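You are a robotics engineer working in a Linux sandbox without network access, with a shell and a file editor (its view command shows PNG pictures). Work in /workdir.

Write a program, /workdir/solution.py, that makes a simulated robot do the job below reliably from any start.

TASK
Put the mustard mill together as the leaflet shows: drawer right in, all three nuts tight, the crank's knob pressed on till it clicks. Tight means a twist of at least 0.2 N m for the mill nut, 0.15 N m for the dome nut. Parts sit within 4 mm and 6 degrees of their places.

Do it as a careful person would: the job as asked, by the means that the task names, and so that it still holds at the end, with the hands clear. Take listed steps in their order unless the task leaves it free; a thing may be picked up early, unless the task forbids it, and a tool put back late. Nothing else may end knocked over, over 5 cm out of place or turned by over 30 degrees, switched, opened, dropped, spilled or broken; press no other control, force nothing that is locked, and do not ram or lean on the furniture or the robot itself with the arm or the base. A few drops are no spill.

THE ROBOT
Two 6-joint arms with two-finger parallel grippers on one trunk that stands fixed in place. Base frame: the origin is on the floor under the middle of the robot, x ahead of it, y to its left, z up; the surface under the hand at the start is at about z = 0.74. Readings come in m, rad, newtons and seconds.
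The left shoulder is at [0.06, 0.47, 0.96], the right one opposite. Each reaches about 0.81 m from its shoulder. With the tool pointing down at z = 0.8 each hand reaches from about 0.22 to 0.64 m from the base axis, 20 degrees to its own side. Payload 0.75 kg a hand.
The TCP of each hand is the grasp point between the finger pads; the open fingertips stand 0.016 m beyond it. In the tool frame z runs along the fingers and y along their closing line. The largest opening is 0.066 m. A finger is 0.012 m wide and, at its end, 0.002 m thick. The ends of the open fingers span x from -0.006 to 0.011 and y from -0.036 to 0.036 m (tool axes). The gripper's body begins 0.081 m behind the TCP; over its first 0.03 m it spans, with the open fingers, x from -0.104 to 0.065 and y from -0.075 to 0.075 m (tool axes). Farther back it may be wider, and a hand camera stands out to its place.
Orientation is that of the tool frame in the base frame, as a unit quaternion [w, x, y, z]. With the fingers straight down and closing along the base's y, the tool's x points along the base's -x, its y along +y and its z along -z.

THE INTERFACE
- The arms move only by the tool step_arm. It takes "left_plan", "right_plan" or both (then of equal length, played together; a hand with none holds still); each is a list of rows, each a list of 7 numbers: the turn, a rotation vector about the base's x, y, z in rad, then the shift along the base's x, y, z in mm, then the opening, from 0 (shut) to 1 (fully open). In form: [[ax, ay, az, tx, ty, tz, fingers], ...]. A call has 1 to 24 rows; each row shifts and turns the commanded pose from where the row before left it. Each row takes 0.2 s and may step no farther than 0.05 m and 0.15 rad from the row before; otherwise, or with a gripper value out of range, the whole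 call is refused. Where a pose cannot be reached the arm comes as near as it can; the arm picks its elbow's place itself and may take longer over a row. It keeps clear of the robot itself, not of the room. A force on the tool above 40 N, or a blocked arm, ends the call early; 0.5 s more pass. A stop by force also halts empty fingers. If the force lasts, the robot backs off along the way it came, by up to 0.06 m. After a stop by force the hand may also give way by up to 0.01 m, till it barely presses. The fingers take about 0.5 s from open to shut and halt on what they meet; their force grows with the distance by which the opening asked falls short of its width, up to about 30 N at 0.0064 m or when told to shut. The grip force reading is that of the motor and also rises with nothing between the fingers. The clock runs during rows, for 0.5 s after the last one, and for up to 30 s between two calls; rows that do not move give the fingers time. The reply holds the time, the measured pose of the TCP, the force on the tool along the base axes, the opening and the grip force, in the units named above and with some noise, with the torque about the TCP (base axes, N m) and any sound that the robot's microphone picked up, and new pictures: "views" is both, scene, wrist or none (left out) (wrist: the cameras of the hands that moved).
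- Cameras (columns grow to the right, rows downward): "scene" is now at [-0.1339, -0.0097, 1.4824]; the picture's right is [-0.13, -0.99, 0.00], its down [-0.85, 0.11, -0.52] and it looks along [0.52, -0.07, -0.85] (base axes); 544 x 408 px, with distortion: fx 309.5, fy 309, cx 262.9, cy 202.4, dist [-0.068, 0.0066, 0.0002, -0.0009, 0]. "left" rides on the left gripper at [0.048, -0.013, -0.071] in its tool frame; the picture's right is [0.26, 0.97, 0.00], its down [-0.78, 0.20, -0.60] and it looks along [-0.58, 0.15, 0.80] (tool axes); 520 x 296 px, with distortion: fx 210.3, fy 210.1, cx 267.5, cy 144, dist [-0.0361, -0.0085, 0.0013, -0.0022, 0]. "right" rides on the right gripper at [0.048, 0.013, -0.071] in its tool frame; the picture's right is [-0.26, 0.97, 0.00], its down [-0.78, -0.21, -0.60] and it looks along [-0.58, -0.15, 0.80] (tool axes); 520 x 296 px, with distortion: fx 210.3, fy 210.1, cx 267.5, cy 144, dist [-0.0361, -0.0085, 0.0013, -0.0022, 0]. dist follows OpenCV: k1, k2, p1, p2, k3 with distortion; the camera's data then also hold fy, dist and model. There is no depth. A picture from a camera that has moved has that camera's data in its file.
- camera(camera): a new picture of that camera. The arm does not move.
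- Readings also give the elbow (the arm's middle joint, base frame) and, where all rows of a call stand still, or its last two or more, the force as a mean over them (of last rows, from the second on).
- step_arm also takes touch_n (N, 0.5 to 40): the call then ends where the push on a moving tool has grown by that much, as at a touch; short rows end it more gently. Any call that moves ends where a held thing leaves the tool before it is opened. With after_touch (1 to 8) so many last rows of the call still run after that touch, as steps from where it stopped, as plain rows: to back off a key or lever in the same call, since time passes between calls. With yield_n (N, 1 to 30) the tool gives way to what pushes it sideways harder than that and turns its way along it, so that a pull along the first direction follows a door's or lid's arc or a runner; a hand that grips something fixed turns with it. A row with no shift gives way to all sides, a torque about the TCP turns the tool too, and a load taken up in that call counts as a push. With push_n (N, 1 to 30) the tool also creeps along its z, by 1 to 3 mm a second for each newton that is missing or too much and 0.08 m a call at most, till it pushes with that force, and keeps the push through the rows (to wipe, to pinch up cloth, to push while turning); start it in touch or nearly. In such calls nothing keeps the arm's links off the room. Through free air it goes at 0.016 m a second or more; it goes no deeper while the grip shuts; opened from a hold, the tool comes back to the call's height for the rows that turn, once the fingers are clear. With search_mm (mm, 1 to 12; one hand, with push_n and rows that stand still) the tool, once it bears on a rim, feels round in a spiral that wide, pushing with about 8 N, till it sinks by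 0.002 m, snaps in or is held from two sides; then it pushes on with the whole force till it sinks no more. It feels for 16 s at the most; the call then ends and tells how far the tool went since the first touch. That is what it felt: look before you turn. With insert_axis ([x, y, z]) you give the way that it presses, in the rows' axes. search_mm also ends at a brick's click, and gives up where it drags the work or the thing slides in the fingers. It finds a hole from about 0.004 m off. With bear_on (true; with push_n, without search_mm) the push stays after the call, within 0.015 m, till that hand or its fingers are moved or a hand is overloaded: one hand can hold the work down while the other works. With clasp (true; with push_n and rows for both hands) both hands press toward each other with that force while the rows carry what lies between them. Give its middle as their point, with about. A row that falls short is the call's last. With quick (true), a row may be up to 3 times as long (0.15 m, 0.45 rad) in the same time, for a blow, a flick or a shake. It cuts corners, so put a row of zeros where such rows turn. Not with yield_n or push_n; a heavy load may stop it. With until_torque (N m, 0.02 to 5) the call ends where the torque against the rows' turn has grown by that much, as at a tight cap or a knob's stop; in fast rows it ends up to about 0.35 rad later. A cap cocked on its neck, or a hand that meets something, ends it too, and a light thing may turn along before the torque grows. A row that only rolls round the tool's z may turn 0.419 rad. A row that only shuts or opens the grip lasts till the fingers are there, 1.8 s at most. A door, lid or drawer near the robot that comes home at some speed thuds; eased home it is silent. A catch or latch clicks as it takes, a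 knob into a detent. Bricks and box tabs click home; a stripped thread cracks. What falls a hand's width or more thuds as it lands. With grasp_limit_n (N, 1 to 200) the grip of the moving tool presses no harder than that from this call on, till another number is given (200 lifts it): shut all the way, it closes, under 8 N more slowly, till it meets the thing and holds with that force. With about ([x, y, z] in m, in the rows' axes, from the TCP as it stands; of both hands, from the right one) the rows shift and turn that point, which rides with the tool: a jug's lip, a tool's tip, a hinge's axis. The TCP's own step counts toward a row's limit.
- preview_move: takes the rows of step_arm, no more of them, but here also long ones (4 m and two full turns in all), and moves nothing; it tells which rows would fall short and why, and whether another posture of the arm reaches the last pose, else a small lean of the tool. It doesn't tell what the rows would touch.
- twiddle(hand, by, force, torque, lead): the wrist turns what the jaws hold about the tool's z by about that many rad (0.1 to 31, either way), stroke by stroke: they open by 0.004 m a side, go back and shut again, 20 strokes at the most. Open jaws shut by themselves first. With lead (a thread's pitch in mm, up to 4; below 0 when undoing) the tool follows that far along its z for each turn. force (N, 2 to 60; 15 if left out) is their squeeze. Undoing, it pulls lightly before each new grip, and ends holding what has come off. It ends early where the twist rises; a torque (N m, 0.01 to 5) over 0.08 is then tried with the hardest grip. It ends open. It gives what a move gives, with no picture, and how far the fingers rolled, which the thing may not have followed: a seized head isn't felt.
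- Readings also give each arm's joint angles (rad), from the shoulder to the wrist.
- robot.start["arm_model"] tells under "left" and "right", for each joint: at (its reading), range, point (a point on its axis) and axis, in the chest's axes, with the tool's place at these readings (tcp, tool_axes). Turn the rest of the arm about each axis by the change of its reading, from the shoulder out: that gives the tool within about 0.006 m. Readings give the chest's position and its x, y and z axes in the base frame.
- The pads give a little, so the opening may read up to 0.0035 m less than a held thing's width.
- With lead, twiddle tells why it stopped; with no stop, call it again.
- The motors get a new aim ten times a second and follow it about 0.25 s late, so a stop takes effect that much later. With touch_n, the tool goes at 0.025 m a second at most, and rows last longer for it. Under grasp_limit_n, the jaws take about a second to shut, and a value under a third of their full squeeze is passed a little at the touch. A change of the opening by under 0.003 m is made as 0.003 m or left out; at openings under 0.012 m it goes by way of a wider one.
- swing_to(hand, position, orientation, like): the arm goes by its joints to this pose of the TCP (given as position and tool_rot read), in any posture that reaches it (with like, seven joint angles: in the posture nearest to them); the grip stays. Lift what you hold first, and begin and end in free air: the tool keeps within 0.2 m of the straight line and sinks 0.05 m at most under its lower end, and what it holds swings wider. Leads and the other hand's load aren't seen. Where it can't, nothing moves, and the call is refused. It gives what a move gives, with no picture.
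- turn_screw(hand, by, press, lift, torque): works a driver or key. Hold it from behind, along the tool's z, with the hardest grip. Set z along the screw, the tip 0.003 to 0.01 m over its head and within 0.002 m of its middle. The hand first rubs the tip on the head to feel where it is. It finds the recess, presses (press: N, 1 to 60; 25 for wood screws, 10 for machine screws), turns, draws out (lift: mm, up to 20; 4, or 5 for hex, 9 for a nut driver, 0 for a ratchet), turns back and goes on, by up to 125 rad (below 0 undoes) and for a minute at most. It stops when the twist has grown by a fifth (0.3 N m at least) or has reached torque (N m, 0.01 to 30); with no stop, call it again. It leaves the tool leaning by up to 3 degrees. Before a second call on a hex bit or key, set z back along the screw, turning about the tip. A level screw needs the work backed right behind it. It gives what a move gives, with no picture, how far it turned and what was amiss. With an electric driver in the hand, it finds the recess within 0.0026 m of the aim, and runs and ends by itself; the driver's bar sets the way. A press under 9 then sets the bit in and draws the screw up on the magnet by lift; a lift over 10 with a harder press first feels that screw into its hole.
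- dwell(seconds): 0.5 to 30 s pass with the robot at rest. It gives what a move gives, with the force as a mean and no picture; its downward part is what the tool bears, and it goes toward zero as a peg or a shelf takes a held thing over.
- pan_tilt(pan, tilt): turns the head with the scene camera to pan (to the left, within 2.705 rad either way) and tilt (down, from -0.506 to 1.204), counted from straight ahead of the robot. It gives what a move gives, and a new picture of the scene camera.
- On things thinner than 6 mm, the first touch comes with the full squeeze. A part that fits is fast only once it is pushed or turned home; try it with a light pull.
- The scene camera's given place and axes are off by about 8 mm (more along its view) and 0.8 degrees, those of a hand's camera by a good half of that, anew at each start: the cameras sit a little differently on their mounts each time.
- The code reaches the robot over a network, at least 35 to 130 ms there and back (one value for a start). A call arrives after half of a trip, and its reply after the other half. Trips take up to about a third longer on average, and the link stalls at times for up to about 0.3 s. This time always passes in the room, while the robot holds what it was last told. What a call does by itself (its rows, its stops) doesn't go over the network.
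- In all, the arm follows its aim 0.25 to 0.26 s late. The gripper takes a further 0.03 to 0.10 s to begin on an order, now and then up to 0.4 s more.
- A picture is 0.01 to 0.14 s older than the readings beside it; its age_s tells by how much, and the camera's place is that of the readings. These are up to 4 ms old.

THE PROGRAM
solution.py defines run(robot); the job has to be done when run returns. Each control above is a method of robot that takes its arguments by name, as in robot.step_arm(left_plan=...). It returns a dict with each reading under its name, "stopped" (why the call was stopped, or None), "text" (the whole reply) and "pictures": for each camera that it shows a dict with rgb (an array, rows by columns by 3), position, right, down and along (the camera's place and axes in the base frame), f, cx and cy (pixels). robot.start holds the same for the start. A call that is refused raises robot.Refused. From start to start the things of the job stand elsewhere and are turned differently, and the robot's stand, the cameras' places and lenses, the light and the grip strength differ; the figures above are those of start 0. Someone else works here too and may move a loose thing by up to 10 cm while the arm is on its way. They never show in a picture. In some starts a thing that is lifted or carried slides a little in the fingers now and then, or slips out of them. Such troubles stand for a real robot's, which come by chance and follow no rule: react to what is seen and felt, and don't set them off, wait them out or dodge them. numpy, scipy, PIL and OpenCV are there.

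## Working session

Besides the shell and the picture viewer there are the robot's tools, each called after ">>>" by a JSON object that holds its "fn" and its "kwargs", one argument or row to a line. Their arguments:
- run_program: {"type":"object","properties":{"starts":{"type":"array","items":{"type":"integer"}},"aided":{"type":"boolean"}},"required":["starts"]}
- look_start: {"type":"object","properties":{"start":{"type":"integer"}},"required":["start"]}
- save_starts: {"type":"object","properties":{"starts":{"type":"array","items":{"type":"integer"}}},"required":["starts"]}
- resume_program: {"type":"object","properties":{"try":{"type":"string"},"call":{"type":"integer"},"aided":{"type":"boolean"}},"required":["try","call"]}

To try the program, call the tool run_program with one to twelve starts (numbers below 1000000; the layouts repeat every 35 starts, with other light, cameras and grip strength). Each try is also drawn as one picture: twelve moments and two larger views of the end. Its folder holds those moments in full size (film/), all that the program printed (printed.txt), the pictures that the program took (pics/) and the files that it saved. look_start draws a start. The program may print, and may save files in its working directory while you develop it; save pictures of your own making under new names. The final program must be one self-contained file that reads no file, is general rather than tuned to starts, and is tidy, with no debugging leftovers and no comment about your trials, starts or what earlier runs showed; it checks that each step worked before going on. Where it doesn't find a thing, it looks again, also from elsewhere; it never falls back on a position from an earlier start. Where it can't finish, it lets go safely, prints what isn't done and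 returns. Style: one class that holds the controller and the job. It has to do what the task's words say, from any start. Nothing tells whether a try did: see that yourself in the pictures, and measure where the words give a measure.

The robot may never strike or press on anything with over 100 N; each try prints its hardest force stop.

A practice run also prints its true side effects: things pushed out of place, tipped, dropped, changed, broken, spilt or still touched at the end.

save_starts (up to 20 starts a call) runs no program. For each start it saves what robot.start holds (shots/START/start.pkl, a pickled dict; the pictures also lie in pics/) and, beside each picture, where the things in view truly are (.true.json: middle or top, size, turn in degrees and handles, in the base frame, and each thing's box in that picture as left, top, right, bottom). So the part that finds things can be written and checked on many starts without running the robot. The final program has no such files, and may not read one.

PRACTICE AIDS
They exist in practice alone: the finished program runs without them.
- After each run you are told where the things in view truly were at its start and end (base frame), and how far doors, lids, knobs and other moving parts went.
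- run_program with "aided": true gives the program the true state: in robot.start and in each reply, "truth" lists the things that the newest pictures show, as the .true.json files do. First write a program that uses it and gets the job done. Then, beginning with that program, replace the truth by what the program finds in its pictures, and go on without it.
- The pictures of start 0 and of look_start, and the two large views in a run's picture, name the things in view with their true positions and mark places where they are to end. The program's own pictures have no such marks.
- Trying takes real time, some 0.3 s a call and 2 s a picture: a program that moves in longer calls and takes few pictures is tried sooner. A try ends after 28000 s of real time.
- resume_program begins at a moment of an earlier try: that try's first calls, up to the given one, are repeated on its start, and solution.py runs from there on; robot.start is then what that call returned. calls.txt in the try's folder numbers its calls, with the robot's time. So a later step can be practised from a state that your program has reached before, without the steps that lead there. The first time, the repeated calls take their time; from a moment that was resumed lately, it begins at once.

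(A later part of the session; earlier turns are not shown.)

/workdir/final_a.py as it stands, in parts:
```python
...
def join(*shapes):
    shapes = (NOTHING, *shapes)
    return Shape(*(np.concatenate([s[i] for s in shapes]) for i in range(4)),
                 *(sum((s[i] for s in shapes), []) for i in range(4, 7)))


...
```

```bash
cd /workdir && cat src/b_fit.py src/c0_hand.py src/d_search.py
```

```text
# ---------------------------------------------------------------- fitting shapes to pictures

WHITE, TABLE, WALNUT, BEECH, IRON, BLACK, GREY, BRASS, RED, STEEL, FINGER = range(11)
COLOURS = np.array([(195, 193, 186), (112, 68, 46), (135, 84, 48), (160, 122, 75), (50, 50, 51), (36, 36, 38),
                    (68, 68, 68), (148, 108, 22), (135, 38, 34), (130, 130, 130), (26, 25, 23)], float)
TONES = np.log(COLOURS + 40)

# view: the shape's pose in the camera's frame; doubt: its covariance; match: the share of edges that were found
Fit = namedtuple('Fit', 'view doubt match count')
Samples = namedtuple('Samples', 'points pixels normals weights contrast')


def visible_edges(picture, shape, around):
    """The edges of a shape that nothing hides, with the change of colour to expect across each."""
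    points, tangents, weights = edges_seen_from(shape, np.zeros(3))
    pixels = project(picture.lens, points)
    keep = in_frame(picture, pixels, 4) & (points[:, 2] > 15)
    points, tangents, weights, pixels = points[keep], tangents[keep], weights[keep], pixels[keep]
    step = project(picture.lens, points + 0.05 * tangents) - pixels
    length = np.linalg.norm(step, axis=1) * SPACING / 0.05
    normals = unit(step[:, ::-1] * (1, -1))
    world = join(shape, *around)
    rays = rays_of(picture.lens, np.concatenate([pixels - 0.7 * normals, pixels + 0.7 * normals]))
    depth, colour = (a.reshape(2, -1) for a in cast(world, np.zeros(3), rays))
    keep = (depth.max(0) > points[:, 2] * 0.988 - 0.5) & (colour != FINGER).all(0)
    keep &= (depth.min(0) < points[:, 2] * 1.04 + 4)
    plain = (colour[0] == colour[1]) | (colour < 0).any(0) | (colour == STEEL).any(0)
    contrast = np.where(plain[:, None], 0.0, TONES[colour[1]] - TONES[colour[0]])
    weights = weights * np.clip(length / 3, 0.05, 1.3)
    return Samples(points[keep], pixels[keep], normals[keep], weights[keep], contrast[keep])


def edge_strength(change, contrast):
    """How well changes of tone per pixel (samples x ... x 3) answer the contrast expected, from 0 to 1."""
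    shape = (len(contrast),) + (1,) * (change.ndim - 2)
    size = np.linalg.norm(contrast, axis=1).reshape(shape)
    along = (change * unit(contrast).reshape(shape + (3,))).sum(-1)
    full = np.sqrt((change * change).sum(-1))
    strength = np.where(size > 0.45, np.maximum(along, 0.2 * full), full)
    return strength, strength / (strength + 0.05 + 0.05 * size)


def edge_candidates(picture, samples, reach):
    """For each sample the offsets along its normal of the four strongest edges, and their worth."""
    offsets = np.arange(-reach - 1, reach + 1.01, 0.5)
    tangents = samples.normals[:, ::-1] * (1, -1)
    grid = samples.pixels[:, None] + offsets[:, None] * samples.normals[:, None]
    tones = sum(sample(picture.tone, grid + k * tangents[:, None]) for k in (-1.2, 0, 1.2)) / 3
    strength, worth = edge_strength(tones[:, 2:] - tones[:, :-2], samples.contrast)
    before, middle, after = strength[:, :-2], strength[:, 1:-1], strength[:, 2:]
    worth = np.where((middle > before) & (middle >= after) & (middle > 0.02), worth[:, 1:-1], 0)
    places = offsets[2:-2] + 0.25 * (before - after) / np.minimum(before - 2 * middle + after, -1e-6)
    best = np.argsort(-worth, 1)[:, :4]
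    return np.take_along_axis(places, best, 1), np.take_along_axis(worth, best, 1)


def pixel_motion(lens, points):
    """How the points' pixels move with a small motion of the shape: points x 2 x 6."""
    moves = [np.cross(axis, points) for axis in np.eye(3)] + [np.tile(axis, (len(points), 1)) for axis in np.eye(3)]
    pixels = project(lens, points)
    return np.stack([(project(lens, points + 1e-4 * m) - pixels) / 1e-4 for m in moves], -1)


def likely_motions(picture, samples, doubt, count):
    """Tries a lattice of motions within the doubt, and gives those that put most edges on edges."""
    pick = np.searchsorted(np.cumsum(samples.weights), np.linspace(0, samples.weights.sum(), 92)[1:-1])
    points, normals = samples.points[pick], samples.normals[pick]
    variances, axes = np.linalg.eigh(doubt)
    root = axes * np.sqrt(np.maximum(variances, 0))
    slopes = (pixel_motion(picture.lens, points) * normals[:, :, None]).sum(1) @ root
    variances, axes = np.linalg.eigh(slopes.T @ slopes / len(pick))
    spreads, step = np.sqrt(np.maximum(variances, 1e-9)), 1.2
    while np.prod(2 * (3 * spreads // step) + 1) > 7000:
        step *= 1.1
    lattice = np.stack(np.meshgrid(*[np.arange(-n, n + 1) for n in 3 * spreads // step]), -1).reshape(-1, 6) * step
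    lattice = lattice[((lattice / spreads) ** 2).sum(1) < 11]
    motions = lattice / spreads @ (root @ axes).T
    pixels = project(picture.lens, points + np.cross(motions[:, None, :3], points) + motions[:, None, 3:])
    tone, gap = cv2.GaussianBlur(picture.tone, (0, 0), 0.35 * step), 0.3 + 0.6 * step
    change = 0.4 * (sample(tone, pixels + gap * normals) - sample(tone, pixels - gap * normals))
    score = edge_strength(change.transpose(1, 0, 2), samples.contrast[pick])[1].mean(0)
    score -= 0.006 * ((lattice / spreads) ** 2).sum(1)
    chosen, least = [], score.max() - 0.1
    while len(chosen) < count and score.max() > least:
        chosen.append(score.argmax())
        score[np.linalg.norm(lattice - lattice[chosen[-1]], axis=1) < 1.5 + step] = -1
    return motions[chosen]


def settle(picture, shape, expected, doubt, view, around, rounds=((6, 2.4), (4, 1.4), (3, 0.8), (2, 0.6))):
    """Draws the shape's edges onto those in the picture, weighing that against where it was expected."""
    prior = np.linalg.inv(doubt)
    for reach, scatter in rounds:
        samples = visible_edges(picture, moved(shape, view), around)
        if len(samples.points) < 8:
            return Fit(expected, doubt, 0.0, 0)
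        places, worth = edge_candidates(picture, samples, reach)
        slopes = (pixel_motion(picture.lens, samples.points) * samples.normals[:, :, None]).sum(1)
        so_far, motion = motion_of(view @ inverse(expected)), np.zeros(6)
        for _ in range(4):
            misses = places - (slopes @ motion)[:, None]
            belief = worth ** 2 * np.exp(-0.5 * (misses / scatter) ** 2)
            belief /= belief.sum(1, keepdims=True) + 0.04
            trust = samples.weights * belief.sum(1) / (1.5 * scatter) ** 2
            wanted = (belief * places).sum(1) / np.maximum(belief.sum(1), 1e-9)
            knowledge = slopes.T @ (slopes * trust[:, None]) + prior
            motion = np.linalg.solve(knowledge, slopes.T @ (trust * wanted) - prior @ so_far)
        view = pose_of(motion) @ view
    found = (np.minimum(2 * worth, 1) * np.exp(-0.5 * (misses / 0.8) ** 2)).max(1)
    return Fit(view, np.linalg.inv(knowledge), np.average(found, weights=samples.weights), samples.weights.sum())


def surprise(view, expected, doubt):
    """The squared distance of a view from the one expected, in standard deviations."""
    motion = motion_of(view @ inverse(expected))
    return motion @ np.linalg.solve(doubt, motion)


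def fit(picture, shape, expected, doubt, around=(), tries=3):
    """Finds a shape near the view expected; around are shapes, in the camera's frame, that hide or back it."""
    samples = visible_edges(picture, moved(shape, expected), around)
    if len(samples.points) < 8:
        return Fit(expected, doubt, 0.0, 0)
    fits = [settle(picture, shape, expected, doubt, pose_of(motion) @ expected, around)
            for motion in likely_motions(picture, samples, doubt, tries)]
    return max(fits, key=lambda f: f.match * min(1, 1.5 * f.count / samples.weights.sum()) ** 0.5
               - 0.003 * surprise(f.view, expected, doubt))


# ---------------------------------------------------------------- the gripper, in the tool's frame

PAD, WIDEST = np.array([4.5, 0.0, 8.0]), 66.0
FINGER_BEND = ((9.5, 14.2, 0.1, 1.5), (-0.3, 14.2, 0.1, 1.5), (20.1, -38.7, 5.3, 24.9), (-30.4, -68.7, 8.5, 24.9),
               (20.0, -80.0, 9.5, 24.9))
KNUCKLE = ((19, -39, 5.3, 25.5), (27.2, -46, 5.3, 25.5), (29.5, -52, 5.3, 25.5), (28, -57, 5.3, 25.5), (20, -64, 5.3, 25.5))


def finger_corners(outline_, width, side, grow=0.0):
    """The outline's points are (x, z, inner y, outer y), with y counted from the pad."""
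    return np.array([(x + grow * np.sign(x - PAD[0]), side * (width / 2 + y), z + grow * (z > 0))
                     for x, z, inner, outer in outline_ for y in (inner - grow, outer + grow)])


def fingers(width, colour=FINGER, grow=0.0):
    """Both fingers at this opening, with the edges that the hand's camera sees."""
    parts = []
    for side in (1, -1):
        wedge = finger_corners(FINGER_BEND, width, side, grow)
        parts += [block(wedge, colour), block(finger_corners(KNUCKLE, width, side), FINGER),
                  line(wedge[0], wedge[2], spacing=1.1), line(wedge[1], wedge[5]), line(wedge[2], wedge[6], spacing=3)]
    return join(*parts)


def solid(corners):
    """A convex obstacle, with its corners as points."""
    corners = np.asarray(corners, float)
    return join(block(corners, FINGER), edges(corners, 0 * corners, 0))


def cuboid(*spans):
    return solid(list(itertools.product(*spans)))


@functools.cache
def gripper(width):
    """All of the hand that could touch something, with a margin round its body."""
    tips = [finger_corners(FINGER_BEND, width, side) for side in (1, -1)]
    return join(*(solid(tip + np.outer(tip[:, 2] > 0, 1.5 * Z)) for tip in tips),
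                *(solid(finger_corners(KNUCKLE, width, side)) for side in (1, -1)),
                cuboid((-30, 30), (-80, 80), (-115, -77)), cuboid((25, 68), (-38, 38), (-110, -58)),
                cuboid((-109, -25), (-32, 32), (-125, -77)), cuboid((-42, 42), (-42, 42), (-235, -110)))


@functools.cache
def hand_skin(width):
    """Points all over the hand."""
    body = gripper(width)
    grid = np.stack(np.meshgrid(*(np.arange(a, b, 7.0) for a, b in zip(body.points.min(0), body.points.max(0)))), -1).reshape(-1, 3)
    depth = np.min([(planes[:, :3] @ grid.T + planes[:, 3:]).max(0) for planes, _, _ in body.blocks], 0)
    return np.concatenate([body.points, grid[np.abs(depth) < 3.5]])


# ---------------------------------------------------------------- searching pictures

# camera: its pose over the board; hands: their solids there at the time
View = namedtuple('View', 'picture camera hands')
# At every second pixel of a view: its likeness to each colour, and the depth and colour of the things known.
Study = namedtuple('Study', 'view likeness depth colours')
Find = namedtuple('Find', 'score pose doubt')
# Lightness, warmth and greenness of a tone, and those of each colour as it looks from afar, with their spreads.
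HUE_AXES = np.array([(1 / 3, 1 / 3, 1 / 3), (1, 0, -1), (-0.5, 1, -0.5)])
HUES = np.array([(5.42, 0.04, 0.01), (4.72, 0.42, -0.04), (4.78, 0.47, -0.015), (4.9, 0.43, 0.05), (4.58, 0.01, 0), (4.42, 0.03, 0),
                 (4.76, 0.01, 0), (4.83, 0.78, 0.2), (4.68, 0.58, -0.23), (5.08, 0.04, 0)])
HUE_SPREADS = (0.22, 0.06, 0.03) + np.abs(HUES[:, 1:]) @ ((0.12, 0.14, 0), (0, 0, 0.18)) - np.outer(np.arange(10) == WHITE, 0.07 * X)
CELL, LAYERS = 4.0, np.array([4, 11, 18, 26, 35, 45, 56, 72, 92, 112])


def backdrop(view, solids):
    """The depth and the colour of the solids at every second pixel of a view."""
    rows, columns = view.picture.rgb[::2, ::2].shape[:2]
    rays = rays_of(view.picture.lens, 2 * lattice(range(columns), range(rows)))
    return [a.reshape(rows, columns) for a in cast(moved(solids, inverse(view.camera)), np.zeros(3), rays)]


def white_sheet(picture, view, corners, places, yaws):
    """The pose at which a white quadrangle stands out most from all round it but the robot's trunk, and by how much."""
    rim = join(*(line(corners[i - 1], corners[i], spacing=25) for i in range(4)))
    inward = 9 * np.cross(unit(np.cross(corners[1] - corners[0], corners[2] - corners[1])), rim.tangents)
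    blue = cv2.GaussianBlur(picture.tone[..., 2], (0, 0), 1.0)
    trunk = backdrop(View(picture, picture.given, NOTHING), moved(bare(TRUNK), pose(25 * X)))[0] < np.inf
    blue[cv2.resize(trunk.astype(np.uint8), blue.shape[::-1]) > 0] = np.nan

    def blue_at(points, yaw):
        return sample(blue, project(picture.lens, apply(view, places[:, None] + points @ turn(Z, yaw).T)))

    contrasts = np.array([np.nan_to_num(blue_at(rim.points + inward, yaw) - blue_at(rim.points - inward, yaw)).mean(1) for yaw in yaws])
    i, j = np.unravel_index(contrasts.argmax(), contrasts.shape)
    return pose(places[j], turn(Z, yaws[i])), contrasts.max()


def study_of(view, furniture):
    """The colours are taken as under an even white light, going by the board or else by the table."""
    depth, colours = backdrop(view, join(furniture, view.hands))
    rgb = cv2.GaussianBlur(view.picture.rgb, (0, 0), 0.9)[::2, ::2]
    ground = WHITE if (colours == WHITE).sum() > 300 else TABLE
    if (colours == ground).any():
        rgb = rgb * COLOURS[ground] / np.maximum(np.percentile(rgb[colours == ground], 60, axis=0), 5)
    light = ndimage.grey_closing(np.where(colours == WHITE, rgb[..., 2] / COLOURS[WHITE, 2], 0), 41)
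    light = ndimage.gaussian_filter(np.where(light > 0.5, np.clip(light, 0.7, 1.6), 1), 3)
    hues = np.log(rgb / light[..., None] + 40) @ HUE_AXES.T
    likeness = np.exp(-0.5 * (((hues[:, :, None] - HUES) / HUE_SPREADS) ** 2).sum(-1))
    return Study(view, likeness, np.minimum(depth, 9999).astype(np.float32), colours)


def take_in(study, solids):
    """Adds to the things known in a study."""
    depth, colours = backdrop(study.view, solids)
    nearer = depth < study.depth
    study.depth[nearer], study.colours[nearer] = depth[nearer], colours[nearer]


def votes(study, points, colours):
    """How well a study shows the points, and that times how much they look like these colours rather than like what is known."""
    points = apply(inverse(study.view.camera), points)
    pixels = project(study.view.picture.lens, points)
    shown = in_frame(study.view.picture, pixels) & (points[..., 2] > 30)
    column, row = np.moveaxis((pixels * shown[..., None] / 2).round().astype(int), -1, 0)
    shown &= cv2.erode(study.depth, np.ones((3, 3)))[row, column] > points[..., 2] - 12
    like, known = study.likeness[row, column, colours], study.colours[row, column]
    usual = study.likeness[row, column, np.where((0 <= known) & (known < STEEL), known, colours)]
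    weight = shown * (250 / np.maximum(np.linalg.norm(points, axis=-1), 200)) ** 3
    return np.array([weight, weight * ((like - usual) / (like + usual + 0.15) - 0.3 * (like < 0.03))])


def ground_under(places):
    x, y = places[..., :1], places[..., 1:2]
    return places * (1, 1, 0) + Z * np.where((BOARD[0] < x) & (x < BOARD[1]) & (BOARD[2] < y) & (y < BOARD[3]), 0, TABLE_TOP)


@functools.cache
def core(sort):
    """Some points just under a part's surface, with their colours."""
    kind_, points, colours = KINDS[sort], [], []
    targets = lattice(*(np.linspace(a, b, int((b - a) / 5) + 3)[1:-1] for a, b in zip(kind_.skin.min(0), kind_.skin.max(0))))
    for way in (X, -X, Y, -Y, Z, Z):
        rays = unit(targets - 2000 * way)
        depth, colour = cast(kind_.shape, 2000 * way, rays)
        points += list(2000 * way + rays[colour >= 0] * (depth[colour >= 0, None] + 2))
        colours += list(colour[colour >= 0])
    pick = np.random.default_rng(0).permutation(len(points))[:70]
    return np.array(points)[pick], np.array(colours)[pick]


def mismatch(kind_, a, b):
    """By what distance and angle a part's pose differs from the nearest twin of another."""
    middle, axis = pose(kind_.middle), Z if len(kind_.twins) >= len(SPINS) else X
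    return np.array([apart(a @ middle, b @ middle)[0],
                     min(angle_between(a[:3, :3] @ axis, (b @ twin)[:3, :3] @ axis) for twin in (kind_.twins[0], kind_.twins[-1]))])


def proposals(sort, studies, region):
    """The poses in a region (x0, x1, y0, y1) at which the studies show most of a part's colours, the best first."""
    kind_, (points, colours), options = KINDS[sort], core(sort), []
    xs, ys = np.arange(*region[:2], CELL), np.arange(*region[2:], CELL)
    places = ground_under(lattice(xs, ys, [0])).reshape(len(ys), len(xs), 3)

    @functools.cache
    def agreement(colour, layer):
        weight, total = sum(votes(study, places + LAYERS[layer] * Z, colour) for study in studies)
        return np.pad(total / (weight + 0.4), 25, constant_values=-0.3)

    for rest, lift in itertools.product(kind_.rests, (0, 7)):
        for yaw in range(0, 360, 360 if len(kind_.twins) >= len(SPINS) and rest[2, 2] > 0.99 else 15):
            lie = pose(lift * Z, turn(Z, yaw)) @ rest
            at = apply(lie, points)
            cells = zip(colours, np.abs(at[:, 2:] - LAYERS).argmin(1), (at[:, :2] / CELL).round().astype(int) + 25)
            score = np.mean([agreement(colour, layer)[j:j + len(ys), i:i + len(xs)] for colour, layer, (i, j) in cells], 0)
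            peaks = np.argwhere((score == ndimage.maximum_filter(score, 7)) & (score > 0.03))
            options += [(score[j, i] - lift / 200, pose(places[j, i]) @ lie) for j, i in peaks]
    chosen = []
    for _, m in sorted(options, key=lambda option: -option[0]):
        others = np.reshape([mismatch(kind_, m, other) for other in chosen], (-1, 2))
        if (others > (14, 35)).any(1).all() and (others[:, 0] < 25).sum() < 4:
            chosen.append(m)
            yield m


def refined(sort, m, sway, studies, furniture):
    """Draws a part's pose onto its edges in the views that show it best, tilting it by about the sway, and scores it."""
    kind_, (points, colours), matches = KINDS[sort], core(sort), {}
    doubt = doubt_of(pose(kind_.middle, m[:3, :3].T), (sway, sway, 7), (3, 3, 0.5 + sway / 3))
    clear = np.array([votes(study, apply(m, points), colours)[0].mean() for study in studies])
    best = [i for i in np.argsort(-clear)[:4] if clear[i] > 0.15 * clear.max()]
    for i in best + best[:2]:
        view = studies[i].view
        expected = inverse(view.camera) @ m
        slopes = adjoint(expected)
        spread = slopes @ doubt @ slopes.T + doubt_of(expected @ pose(kind_.middle), 0.7, 1.3)
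        found = fit(view.picture, kind_.shape, expected, spread, [moved(join(furniture, view.hands), inverse(view.camera))], 2)
        matches[i] = found.match
        if found.match > 0.4:
            gain = np.linalg.solve(spread, slopes @ doubt).T
            m, doubt = m @ pose_of(gain @ motion_of(found.view @ inverse(expected))), doubt - gain @ (spread - found.doubt) @ gain.T
    weight, total = sum(votes(study, apply(m, points), colours) for study in studies).mean(1)
    match = sum(clear[i] * match for i, match in matches.items()) / (clear[best].sum() + 0.03)
    return Find(match + 0.5 * total / (weight + 0.2), m, doubt)


def hole_shown(m, views):
    """How much the views speak for, or against, a dark hole in the foot of a knob at this pose."""
    total = 0.0
    for view in views:
        seen, picture = inverse(view.camera) @ m, view.picture
        middle, rim = (sample(picture.tone[..., 0], project(picture.lens, apply(seen, circle(r, 0).points))) for r in (2, 8.5))
        total += max(unit(seen[:3, 3]) @ seen[:3, 2] - 0.25, 0) * (np.median(rim) - np.percentile(middle, 30) - 0.3)
    return total
```

```bash
cd /workdir && cp solution.py /tmp/before.py && awk 'length>130 && !/self\.note/ {print FILENAME":"FNR":"length}' src/*.py | tr '\n' ' '; which black autopep8 yapf pyflakes flake8 pycodestyle 2>/dev/null; python3 -c "import black" 2>&1 | tail -1
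```

```text
src/c0_hand.py:51:132 src/d_parts.py:36:132 src/d_parts.py:38:131 src/d_parts.py:46:142 src/d_parts.py:52:137 src/d_parts.py:75:132 src/d_parts.py:83:132 src/d_parts.py:88:136 src/d_parts.py:89:136 src/d_parts.py:99:139 src/d_parts.py:101:136 src/d_parts.py:104:135 src/d_parts.py:136:135 src/d_search.py:12:132 src/d_search.py:14:133 src/d_search.py:36:136 src/d_search.py:98:132 src/d_search.py:143:132 src/e_belief.py:53:135 src/e_belief.py:99:135 src/e_belief.py:143:134 src/e_belief.py:188:133 src/f_motion.py:35:131 src/f_motion.py:123:176 src/f_motion.py:126:134 src/g_handle.py:48:137 src/g_handle.py:83:134 src/g_handle.py:95:135 src/g_handle.py:223:136 src/h_screw.py:55:140 src/h_screw.py:75:135 src/h_screw.py:94:136 src/h_screw.py:127:136 src/h_screw.py:159:132 src/i_find.py:17:141 src/i_find.py:22:149 src/i_find.py:66:141 src/i_find.py:80:132 ModuleNotFoundError: No module named 'black'
```

```bash
cd /workdir && cat > wrap.py <<'EOF'
"""Wraps long lines at bracketed places, keeping the syntax tree."""
import ast, io, sys, tokenize, glob
LIM = 120
def once(src, skip):
    lines = src.split('\n'); toks = list(tokenize.generate_tokens(io.StringIO(src).readline))
    stack = []; cands = {}
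    for i, t in enumerate(toks):
        row, col = t.start; prev = toks[i - 1]
        if stack and prev.end[0] == row and t.type not in (tokenize.NL, tokenize.COMMENT) and t.string not in ')]}':
            ind = stack[-1][0]; d = len(stack); kind = None
            if prev.string == ',' and not (stack[-1][1] == 'for') and not stack[-1][2]: kind = 0
            elif t.string == 'for': kind = -0.6 if not stack[-1][3] else -0.2
            elif t.string in ('if', 'and', 'or') : kind = 0.1
            elif t.string in ('+', '-') and prev.string not in '(,[*/@' and prev.end[1] < col and toks[i + 1].start[1] > t.end[1]: kind = 0.6
            elif t.string in ('@', '*') and prev.end[1] < col and toks[i + 1].start[1] > t.end[1]: kind = 1.0
            if kind is not None: cands.setdefault(row, []).append((d + kind, prev.end[1], col, ind))
        if t.type == tokenize.OP and t.string in '([{':
            nxt = toks[i + 1]
            ind = t.end[1] if nxt.type != tokenize.NL else toks[i + 2].start[1]
            stack.append([ind, None, t.string == '[' and prev.end == t.start and prev.string not in '([,*', False])
        elif t.type == tokenize.OP and t.string in ')]}': stack.pop()
        elif stack and t.string in ('for', 'lambda'): stack[-1][1] = 'for'; stack[-1][3] = t.string == 'for'
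        elif stack and t.string in ('in', ':'): stack[-1][1] = None
    for n, l in enumerate(lines, 1):
        if len(l) > LIM and l not in skip and 'self.note' not in l:
            ok = [(c[0] + (LIM - c[1]) / 200, c) for c in cands.get(n, []) if c[1] <= LIM and c[3] + len(l) - c[2] <= LIM and c[1] - c[3] > 8]
            new = None
            if ok:
                _, (_, a, b, ind) = min(ok)
                more = l.rstrip()[-1] != ':' and sum(l[b:].count(x) for x in '([') > sum(l[b:].count(x) for x in ')]')
                if not more: new = '\n'.join(lines[:n - 1] + [l[:a], ' ' * ind + l[b:]] + lines[n:])
            if new is None: skip.add(l); continue
            return new
    return None
for f in sorted(glob.glob('src/*.py')):
    src = open(f).read(); pre = 'class A:\n' if f[4] in 'fghij' else ''
    s = pre + src; tree = ast.dump(ast.parse(s)); skip = set()
    while (new := once(s, skip)): s = new
    assert ast.dump(ast.parse(s)) == tree
    open(f, 'w').write(s[len(pre):])
EOF
mkdir -p old/src_v12 && cp src/*.py old/src_v12/ && python3 wrap.py && diff -U0 old/src_v12 src | grep '^+' | grep -v '^+++' | cut -c2- ; echo ------; awk 'length>120 && !/self\.note/ {print FILENAME":"FNR":"$0}' src/*.py | cut -c5-
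```

```text
            points += [apply(frame, circle(r0 + (r1 - r0) * i / n, z0 + (z1 - z0) * i / n).points[::2])
                       for i in range(n)]
    lens = (data['f'], data.get('fy', data['f']), data['cx'], data['cy'],
            *np.asarray(data.get('dist', np.zeros(4)))[:4])
KNUCKLE = ((19, -39, 5.3, 25.5), (27.2, -46, 5.3, 25.5), (29.5, -52, 5.3, 25.5), (28, -57, 5.3, 25.5),
           (20, -64, 5.3, 25.5))
    grid = np.stack(np.meshgrid(*(np.arange(a, b, 7.0) for a, b in zip(body.points.min(0), body.points.max(0)))),
                    -1).reshape(-1, 3)
MASSES = ((1, (42, 0, 210), 0.8), (2, (0, 0, 150), 0.8), (4, (0, 0, 100), 0.3),
          (5, (-15, 0, 100), 0.6))  # joint, place, kg
                         s * np.arccos(np.clip(w[2, 2], -1, 1)), np.arctan2(s * w[2, 1], -s * w[2, 0])])
               for s in (1, -1)]
    margins = np.array([room - 0.1, joints[2] - 0.42, abs(joints[4]) - 0.2, 1.7 - abs(joints[3]),
                        1.75 - abs(joints[0])])
    return np.exp(-margins / 0.2) @ (1, 5, 1, 1, 1) - 200 * min(margins.min(),
                                                                0) + 0.1 * joints[3] ** 2 + 0.03 * joints[5] ** 2
    parts = [box(-117.6, 61.8, -77.3, 77.3, 2.6, SOLE, IRON, spacing=4), box(-117.6, 61.8, -77.3, 77.3, 0, 3, IRON, 0),
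             label,
    rims = [outline(rectangle(0, length, -w, w), z)
            for z in (0, h)] + [outline(rectangle(4.4, length - 3.5, 3.5 - w, w - 3.5), h)]
    shaft = [(7, 31, 1), (7, 102, 1), (5.5, 102, 0), (5.5, 110, 0), (4.1, 112, 0.5), (2.6, 112, 0), (2.6, 122, 0),
             (1.6, 123, 1), (0, 123, 0)]
    return join(box(-12.8, 12.8, -68.2, 68.2, 0, 9.9, IRON, bores=holes),
                *(circle(r, z, (x, y)) for x, y, r in holes for z in (0, 9.9)))
    return [Hold(pose(point, tilt @ aimed(azimuth, lean, roll)) @ pose(-PAD), width,
                 cost + roll / 600 + abs(lean - 25) / 200, firm)
    return Kind(kg, shape, points, middle, part_holds, twins,
                [pose(-apply(rest, points)[:, 2].min() * Z) @ rest for rest in rests])
    'drawer': kind(0.06, drawer(),
                   holds((-24.5, 0, 19), 16.2, (0, 20, 30, 40)) + holds((25, 0, 24), 55, (0,), (0, 180), cost=3), SAME),
    'ring': kind(0.18, lathe([(19.5, 0, 1), (26.4, 0, 1), (27.2, 1, 0), (27.2, 23.2, 1), (25.8, 25.5, 0.5),
                              (23, 25.5, 1), (19.5, 4, 1),
    'hopper': kind(0.12, lathe([(27.8, 0, 0), (30.5, 0, 1), (30.5, 23.5, 0), (41.5, 49, 0), (40.9, 50.3, 0),
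                                (39.3, 50.3, 0.5),
    'bridge': kind(0.2, bridge(), holds((0, 0, 11), 26, (0, 20, 30, 40, 45, 50), (90,))
                   + holds((0, -14, 11), 26, (40, 50), (90,), cost=3),
    'mill nut': kind(0.04, lathe([(4, 0, 0.5), (9, 0, 0.5), (9, 3.8, 0), (12.6, 3.8, 0), (13.2, 4.5, 0),
                                  (13.2, 13.3, 0), (12.6, 14, 1),
                  + holds((0, 0, 11.3), 26.2, (45, 52), (-18, 162, 198), cost=1)
                  + holds((0, 0, 11.3), 26.2, (45,), (153, 207), cost=1)
                  + [hold for x in (26, 40, 54)
                     for hold in holds((x, 0, 11.3), 13.4, (0, 25, 45), (0, 180), firm=False)], SAME),
    'dome nut': kind(0.06, lathe([(4, 0, 0), (13, 0, 1), (13, 12.8, 0), (11.6, 16, 0), (9.1, 17.9, 0), (0, 19, 0)],
                                 STEEL),
    'knob': kind(0.02, lathe([(0, 16, 0), (4, 16, 0), (5, 0, 1), (11.4, 0, 1), (12.6, 1.9, 0), (12.6, 29.3, 0),
                              (11.4, 31.8, 0),
                 holds((0, 0, 21), 25.4, UPRIGHT_LEANS) + holds((0, 0, 19), 25.4, LYING_LEANS, rolls=(0, 180)), SPINS,
                 (0, 90)),
PARTS = ('drawer', 'hopper', 'crank', 'bridge', 'ring', 'knob', 'mill nut 1', 'mill nut 2', 'cone', 'pillar 1',
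         'pillar 2', 'dome nut')
TRUNK = join(box(-400, 184, -700, 700, 0, 836, IRON, 0),
             line((184, -700, 836), (184, 700, 836), spacing=10),  # in the base frame
SHEET = np.array([(-87, -210, TABLE_TOP), (-87, 210, TABLE_TOP), (47, 210, 257),
                  (47, -210, 257)])  # the leaflet's, on its stand
LEAFLET = join(block([*SHEET - 5 * X, *SHEET[:2] + 190 * X], STEEL),
               *(line(SHEET[i - 1], SHEET[i], spacing=8) for i in range(4)))
HUES = np.array([(5.42, 0.04, 0.01), (4.72, 0.42, -0.04), (4.78, 0.47, -0.015), (4.9, 0.43, 0.05), (4.58, 0.01, 0),
                 (4.42, 0.03, 0),
HUE_SPREADS = (0.22, 0.06, 0.03) + np.abs(HUES[:, 1:]) @ ((0.12, 0.14, 0),
                                                          (0, 0, 0.18)) - np.outer(np.arange(10) == WHITE, 0.07 * X)
    contrasts = np.array([np.nan_to_num(blue_at(rim.points + inward, yaw) - blue_at(rim.points - inward, yaw)).mean(1)
                          for yaw in yaws])
    return places * (1, 1, 0) + Z * np.where((BOARD[0] < x) & (x < BOARD[1]) & (BOARD[2] < y) & (y < BOARD[3]), 0,
                                             TABLE_TOP)
    targets = lattice(*(np.linspace(a, b, int((b - a) / 5) + 3)[1:-1]
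                        for a, b in zip(kind_.skin.min(0), kind_.skin.max(0))))
                     min(angle_between(a[:3, :3] @ axis, (b @ twin)[:3, :3] @ axis)
                         for twin in (kind_.twins[0], kind_.twins[-1]))])
            score = np.mean([agreement(colour, layer)[j:j + len(ys), i:i + len(xs)] for colour, layer, (i, j) in cells],
                            0)
        found = fit(view.picture, kind_.shape, expected, spread,
                    [moved(join(furniture, view.hands), inverse(view.camera))], 2)
        middle, rim = (sample(picture.tone[..., 0], project(picture.lens, apply(seen, circle(r, 0).points)))
                       for r in (2, 8.5))
            self.believe(hand + ' joints', hand + ' shoulder', tool_at(joints),
                         np.diag(np.radians([1, 0.7, 0.9, 2.5, 1.5, 2.5]) ** 2))
        tool = pose(np.array(self.readings[hand + '_position']) * 1000 - SHOULDERS[hand],
                    Rotation.from_quat([x, y, z, w]).as_matrix())
        return BOARD_RIM if name == 'board' else fingers(self.width(name),
                                                         BLACK) if name in HANDS else kind_of(name).shape
        shapes = {hand: fingers(self.width(hand), grow=0.7) if hand == camera else gripper(round(self.width(hand)))
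                  for hand in HANDS}
        return [moved(join(self.furniture(but), self.hands_in_view(camera, but)),
                      inverse(self.where(camera + ' camera')))]
        found = fit(picture, self.shape_of(name, but), expected, doubt,
                    self.scenery(camera, [name, *self.members(name, but)]))
        seen = {name for name in (self.arms[hand].load or hand, 'mill', 'board', *names)
                if self.observe(hand, picture, name, names)}
                    min(self.clearance(hand, path[i], body, obstacles)) > wanted[i]
                    for i in chance.permutation(len(path))):
                (backed(tool, back), opening) for back in (0, 15, 30, STANDOFF)] + [(out @ tool, hold.width)
                                                                                    for out in lane], obstacles)
        spots = apply(board, list(itertools.product(range(BOARD[0] + 30, BOARD[1] - 30, 30), range(-300, 301, 30),
                                                    [0])))
                    options.append(carry._replace(cost=carry.cost + min(cost + onward[key][0]
                                                                        for key, (cost, _) in further.items())))
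        under = pose(CRANK_Z * Z,
                     turn(Z, self.crank_heading())) if step.on == 'crank' and 'crank' in self.fitted else np.eye(4)
        return step._replace(seats=[under @ seat for seat in step.seats
                                    if all(np.linalg.norm(seat[:3, 3] - at) > 40 for at in taken)])
        self.loosen(name, doubt_of(pose(kind_of(name).middle, self.where(name)[:3, :3].T), (0.5, 0.5, 2),
                                   (1.5, 1.5, 0.5)))
            if self.post(OTHER[hand], target, target - self.where(hand + ' camera')[:3, 3],
                         tools=tools + [backed(tools[0], STANDOFF)]):
        self.believe(name, on, inverse(self.where(on)) @ self.where(name),
                     doubt_of(pose(kind_of(name).middle), 1.5, 1.2))
        if not [camera for camera in cameras if name in self.look(camera, name)
                and (name != 'crank' or self.crank_looks_red())]:
        friction = np.median([self.twist_after(hand, name, [tool(azimuth, lean) for azimuth in leg])
                              for leg in np.array_split(arc[1:], 5)])
                twist = self.twist_after(hand, name,
                                         [tool(azimuth, lean, 1.5 if turned < 400 else 0.5) for azimuth in leg])
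        picture, along = self.view.picture, apply(inverse(self.view.camera) @ self.lie_of('crank'),
                                                  lattice(range(-8, 87, 2), [0], [5]))
            (self.burden(hand, [(tool(azimuth, lean, above), 0) for above in (-8, 25)], obstacles) + lean / 10, hand,
             azimuth, lean)
        self.believe('base', 'board', inverse(board_),
                     adjoint(board_) @ doubt_of(np.eye(4), (0.3, 0.3, 2), (12, 12, 4)) @ adjoint(board_).T)
        self.leaflet = moved(LEAFLET, white_sheet(picture, view, SHEET, lattice(range(170, 320, 5), range(-200, 200, 5),
                                                                                [0]), range(-20, 21, 2))[0])
        places = lattice(range(-280, 121, 80), range(-400, 401, 80),
                         [190]) + self.chance.uniform(-20, 20, 3) * (1, 1, 0)
                options.append((hand, tool,
                                shown * np.minimum(300 / np.linalg.norm(rays, axis=1), 1) ** 3 * (1 - cost / 10)))
            if min(self.clearance(hand, self.joints_to(hand, tool), gripper(WIDEST),
                                  self.obstacles(hand=OTHER[hand]))) < 60:
        finds = [refined(sort, m, sway or (10 if sort == 'crank' or 0.1 < abs(m[2, 2]) < 0.9 else 0.5), studies,
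                         furniture) for m in guesses]
        finds = [find if gap(sole, apply(find.pose, kind_of(name).skin)) > 0 else find._replace(score=0)
                 for find in finds]
                find = self.best_find(name, guesses
                                      + list(itertools.islice(proposals(sort_of(name), studies, region), 7)), studies)
                places = np.array([apply(lasts.get(name, self.lie_of(name)), kind_of(name).middle)[:2]
                                   for name in missing])
            self.believe('crank', 'mill', pose(CRANK_Z * Z, turn(Z, self.crank_heading())),
                         doubt_of(np.eye(4), 0.5, 0.3))
------
d_parts.py:37:    walls = [box(*span, BEECH, 0) for span in ((0, length, -w, 3.5 - w, 0, h), (0, length, w - 3.5, w, 0, h), (0, 4.4, -w, w, 0, h),
d_parts.py:130:# A part goes to one of its seats against the way. From the distance clear on it is free of the mill; at the gates it can catch,
d_parts.py:155:CRANK_SHOWN, CRANK_HELD = 270, 116  # its azimuth in the leaflet, and while the left hand keeps it from turning with its nut
d_search.py:66:    """How well a study shows the points, and that times how much they look like these colours rather than like what is known."""
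d_search.py:136:    """Draws a part's pose onto its edges in the views that show it best, tilting it by about the sway, and scores it."""
d_search.py:151:            m, doubt = m @ pose_of(gain @ motion_of(found.view @ inverse(expected))), doubt - gain @ (spread - found.doubt) @ gain.T
e_belief.py:43:        self.view, self.unsure, self.tried, self.sounds, self.chance = None, None, Counter(), [], np.random.default_rng(0)
e_belief.py:190:        """Takes a picture and measures what the hand holds, the mill and the things named; gives those that were seen."""
f_motion.py:35:        Slight turns of the aim are left out, as the wrist follows them roughly. Where the arm ends in free air tells its true aim.
f_motion.py:71:        """Moves the tip straight to where this tool pose has it, by about pace a row; turns within the leeway are left out."""
f_motion.py:105:        """The solids and the surface points of all that stands about, and of a hand where it is and at further tool poses."""
f_motion.py:123:        return gap(GROUND, apply(inverse(self.where('board')), corners)), min(gap(body, near), gap(solids, corners), gap(FOREARM_SOLID, apply(inverse(frames[3]), points[::3])))
f_motion.py:126:        """Postures to pass on a clear way to the goal's joints: straight if it can be, else drawn back or arched, else roundabout."""
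g_handle.py:4:        """How hard it is for the hand to take up these (tool pose, opening); infinite if it can't, or if over the bound."""
g_handle.py:24:        """For each (hand, number of the hold) that can pick the part up: the burden, and the hold as it lies on the part."""
g_handle.py:39:        """For each (hand, number of the hold) that can bring the part to one of the step's seats: the burden, and the seat."""
g_handle.py:78:        """The best carry to a free place from which one of the onward holds can take the part, with the cost of both; or None."""
g_handle.py:103:        """The next carry: of the part to its seat, or else to where it can be held better, or else of what is in its way."""
g_handle.py:173:        """Posts a free hand where its camera sees the target across a direction, clear of the other hand's tool poses."""
g_handle.py:223:        """Takes the held part to its seat, with the other hand watching where it has to fit; gives the hands that see it."""
h_screw.py:4:        """Through how many of the tool poses the hand can go at ease, free to draw back; less a little for the strain."""
h_screw.py:30:        """Runs a nut down its thread stroke by stroke, till three grips in a row have met the twist at which it is tight.
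h_screw.py:32:        A first stroke with open fingers tells how much of the twist read is the arm's own friction. As that varies along the arc,
h_screw.py:77:                met, reached = twist - friction > tight and count >= min(2 * firm, len(legs) // 2) or self.readings['stopped'], leg[-1]
h_screw.py:96:        """Turns the crank toward an azimuth, as far as one of the hands can, with the open fingers astride its end; gives that hand."""
h_screw.py:128:        """Whether the last picture is red where the crank is thought to be, as the leaflet's drawings can feign its edges."""
h_screw.py:134:        """Looks whether the crank stands on the mill as thought; if not, takes the swing that fits best for the next try."""
i_find.py:31:        """Takes pictures from above, each from where it shows most of the spots not well seen so far; yields what each showed."""
i_find.py:125:        """Searches for the parts that are missing: round where they were last, then all over the table and from other places."""
j_job.py:51:        """Gets both hands out of what they were at. A part still held goes back; the one in question is to be found anew."""
```

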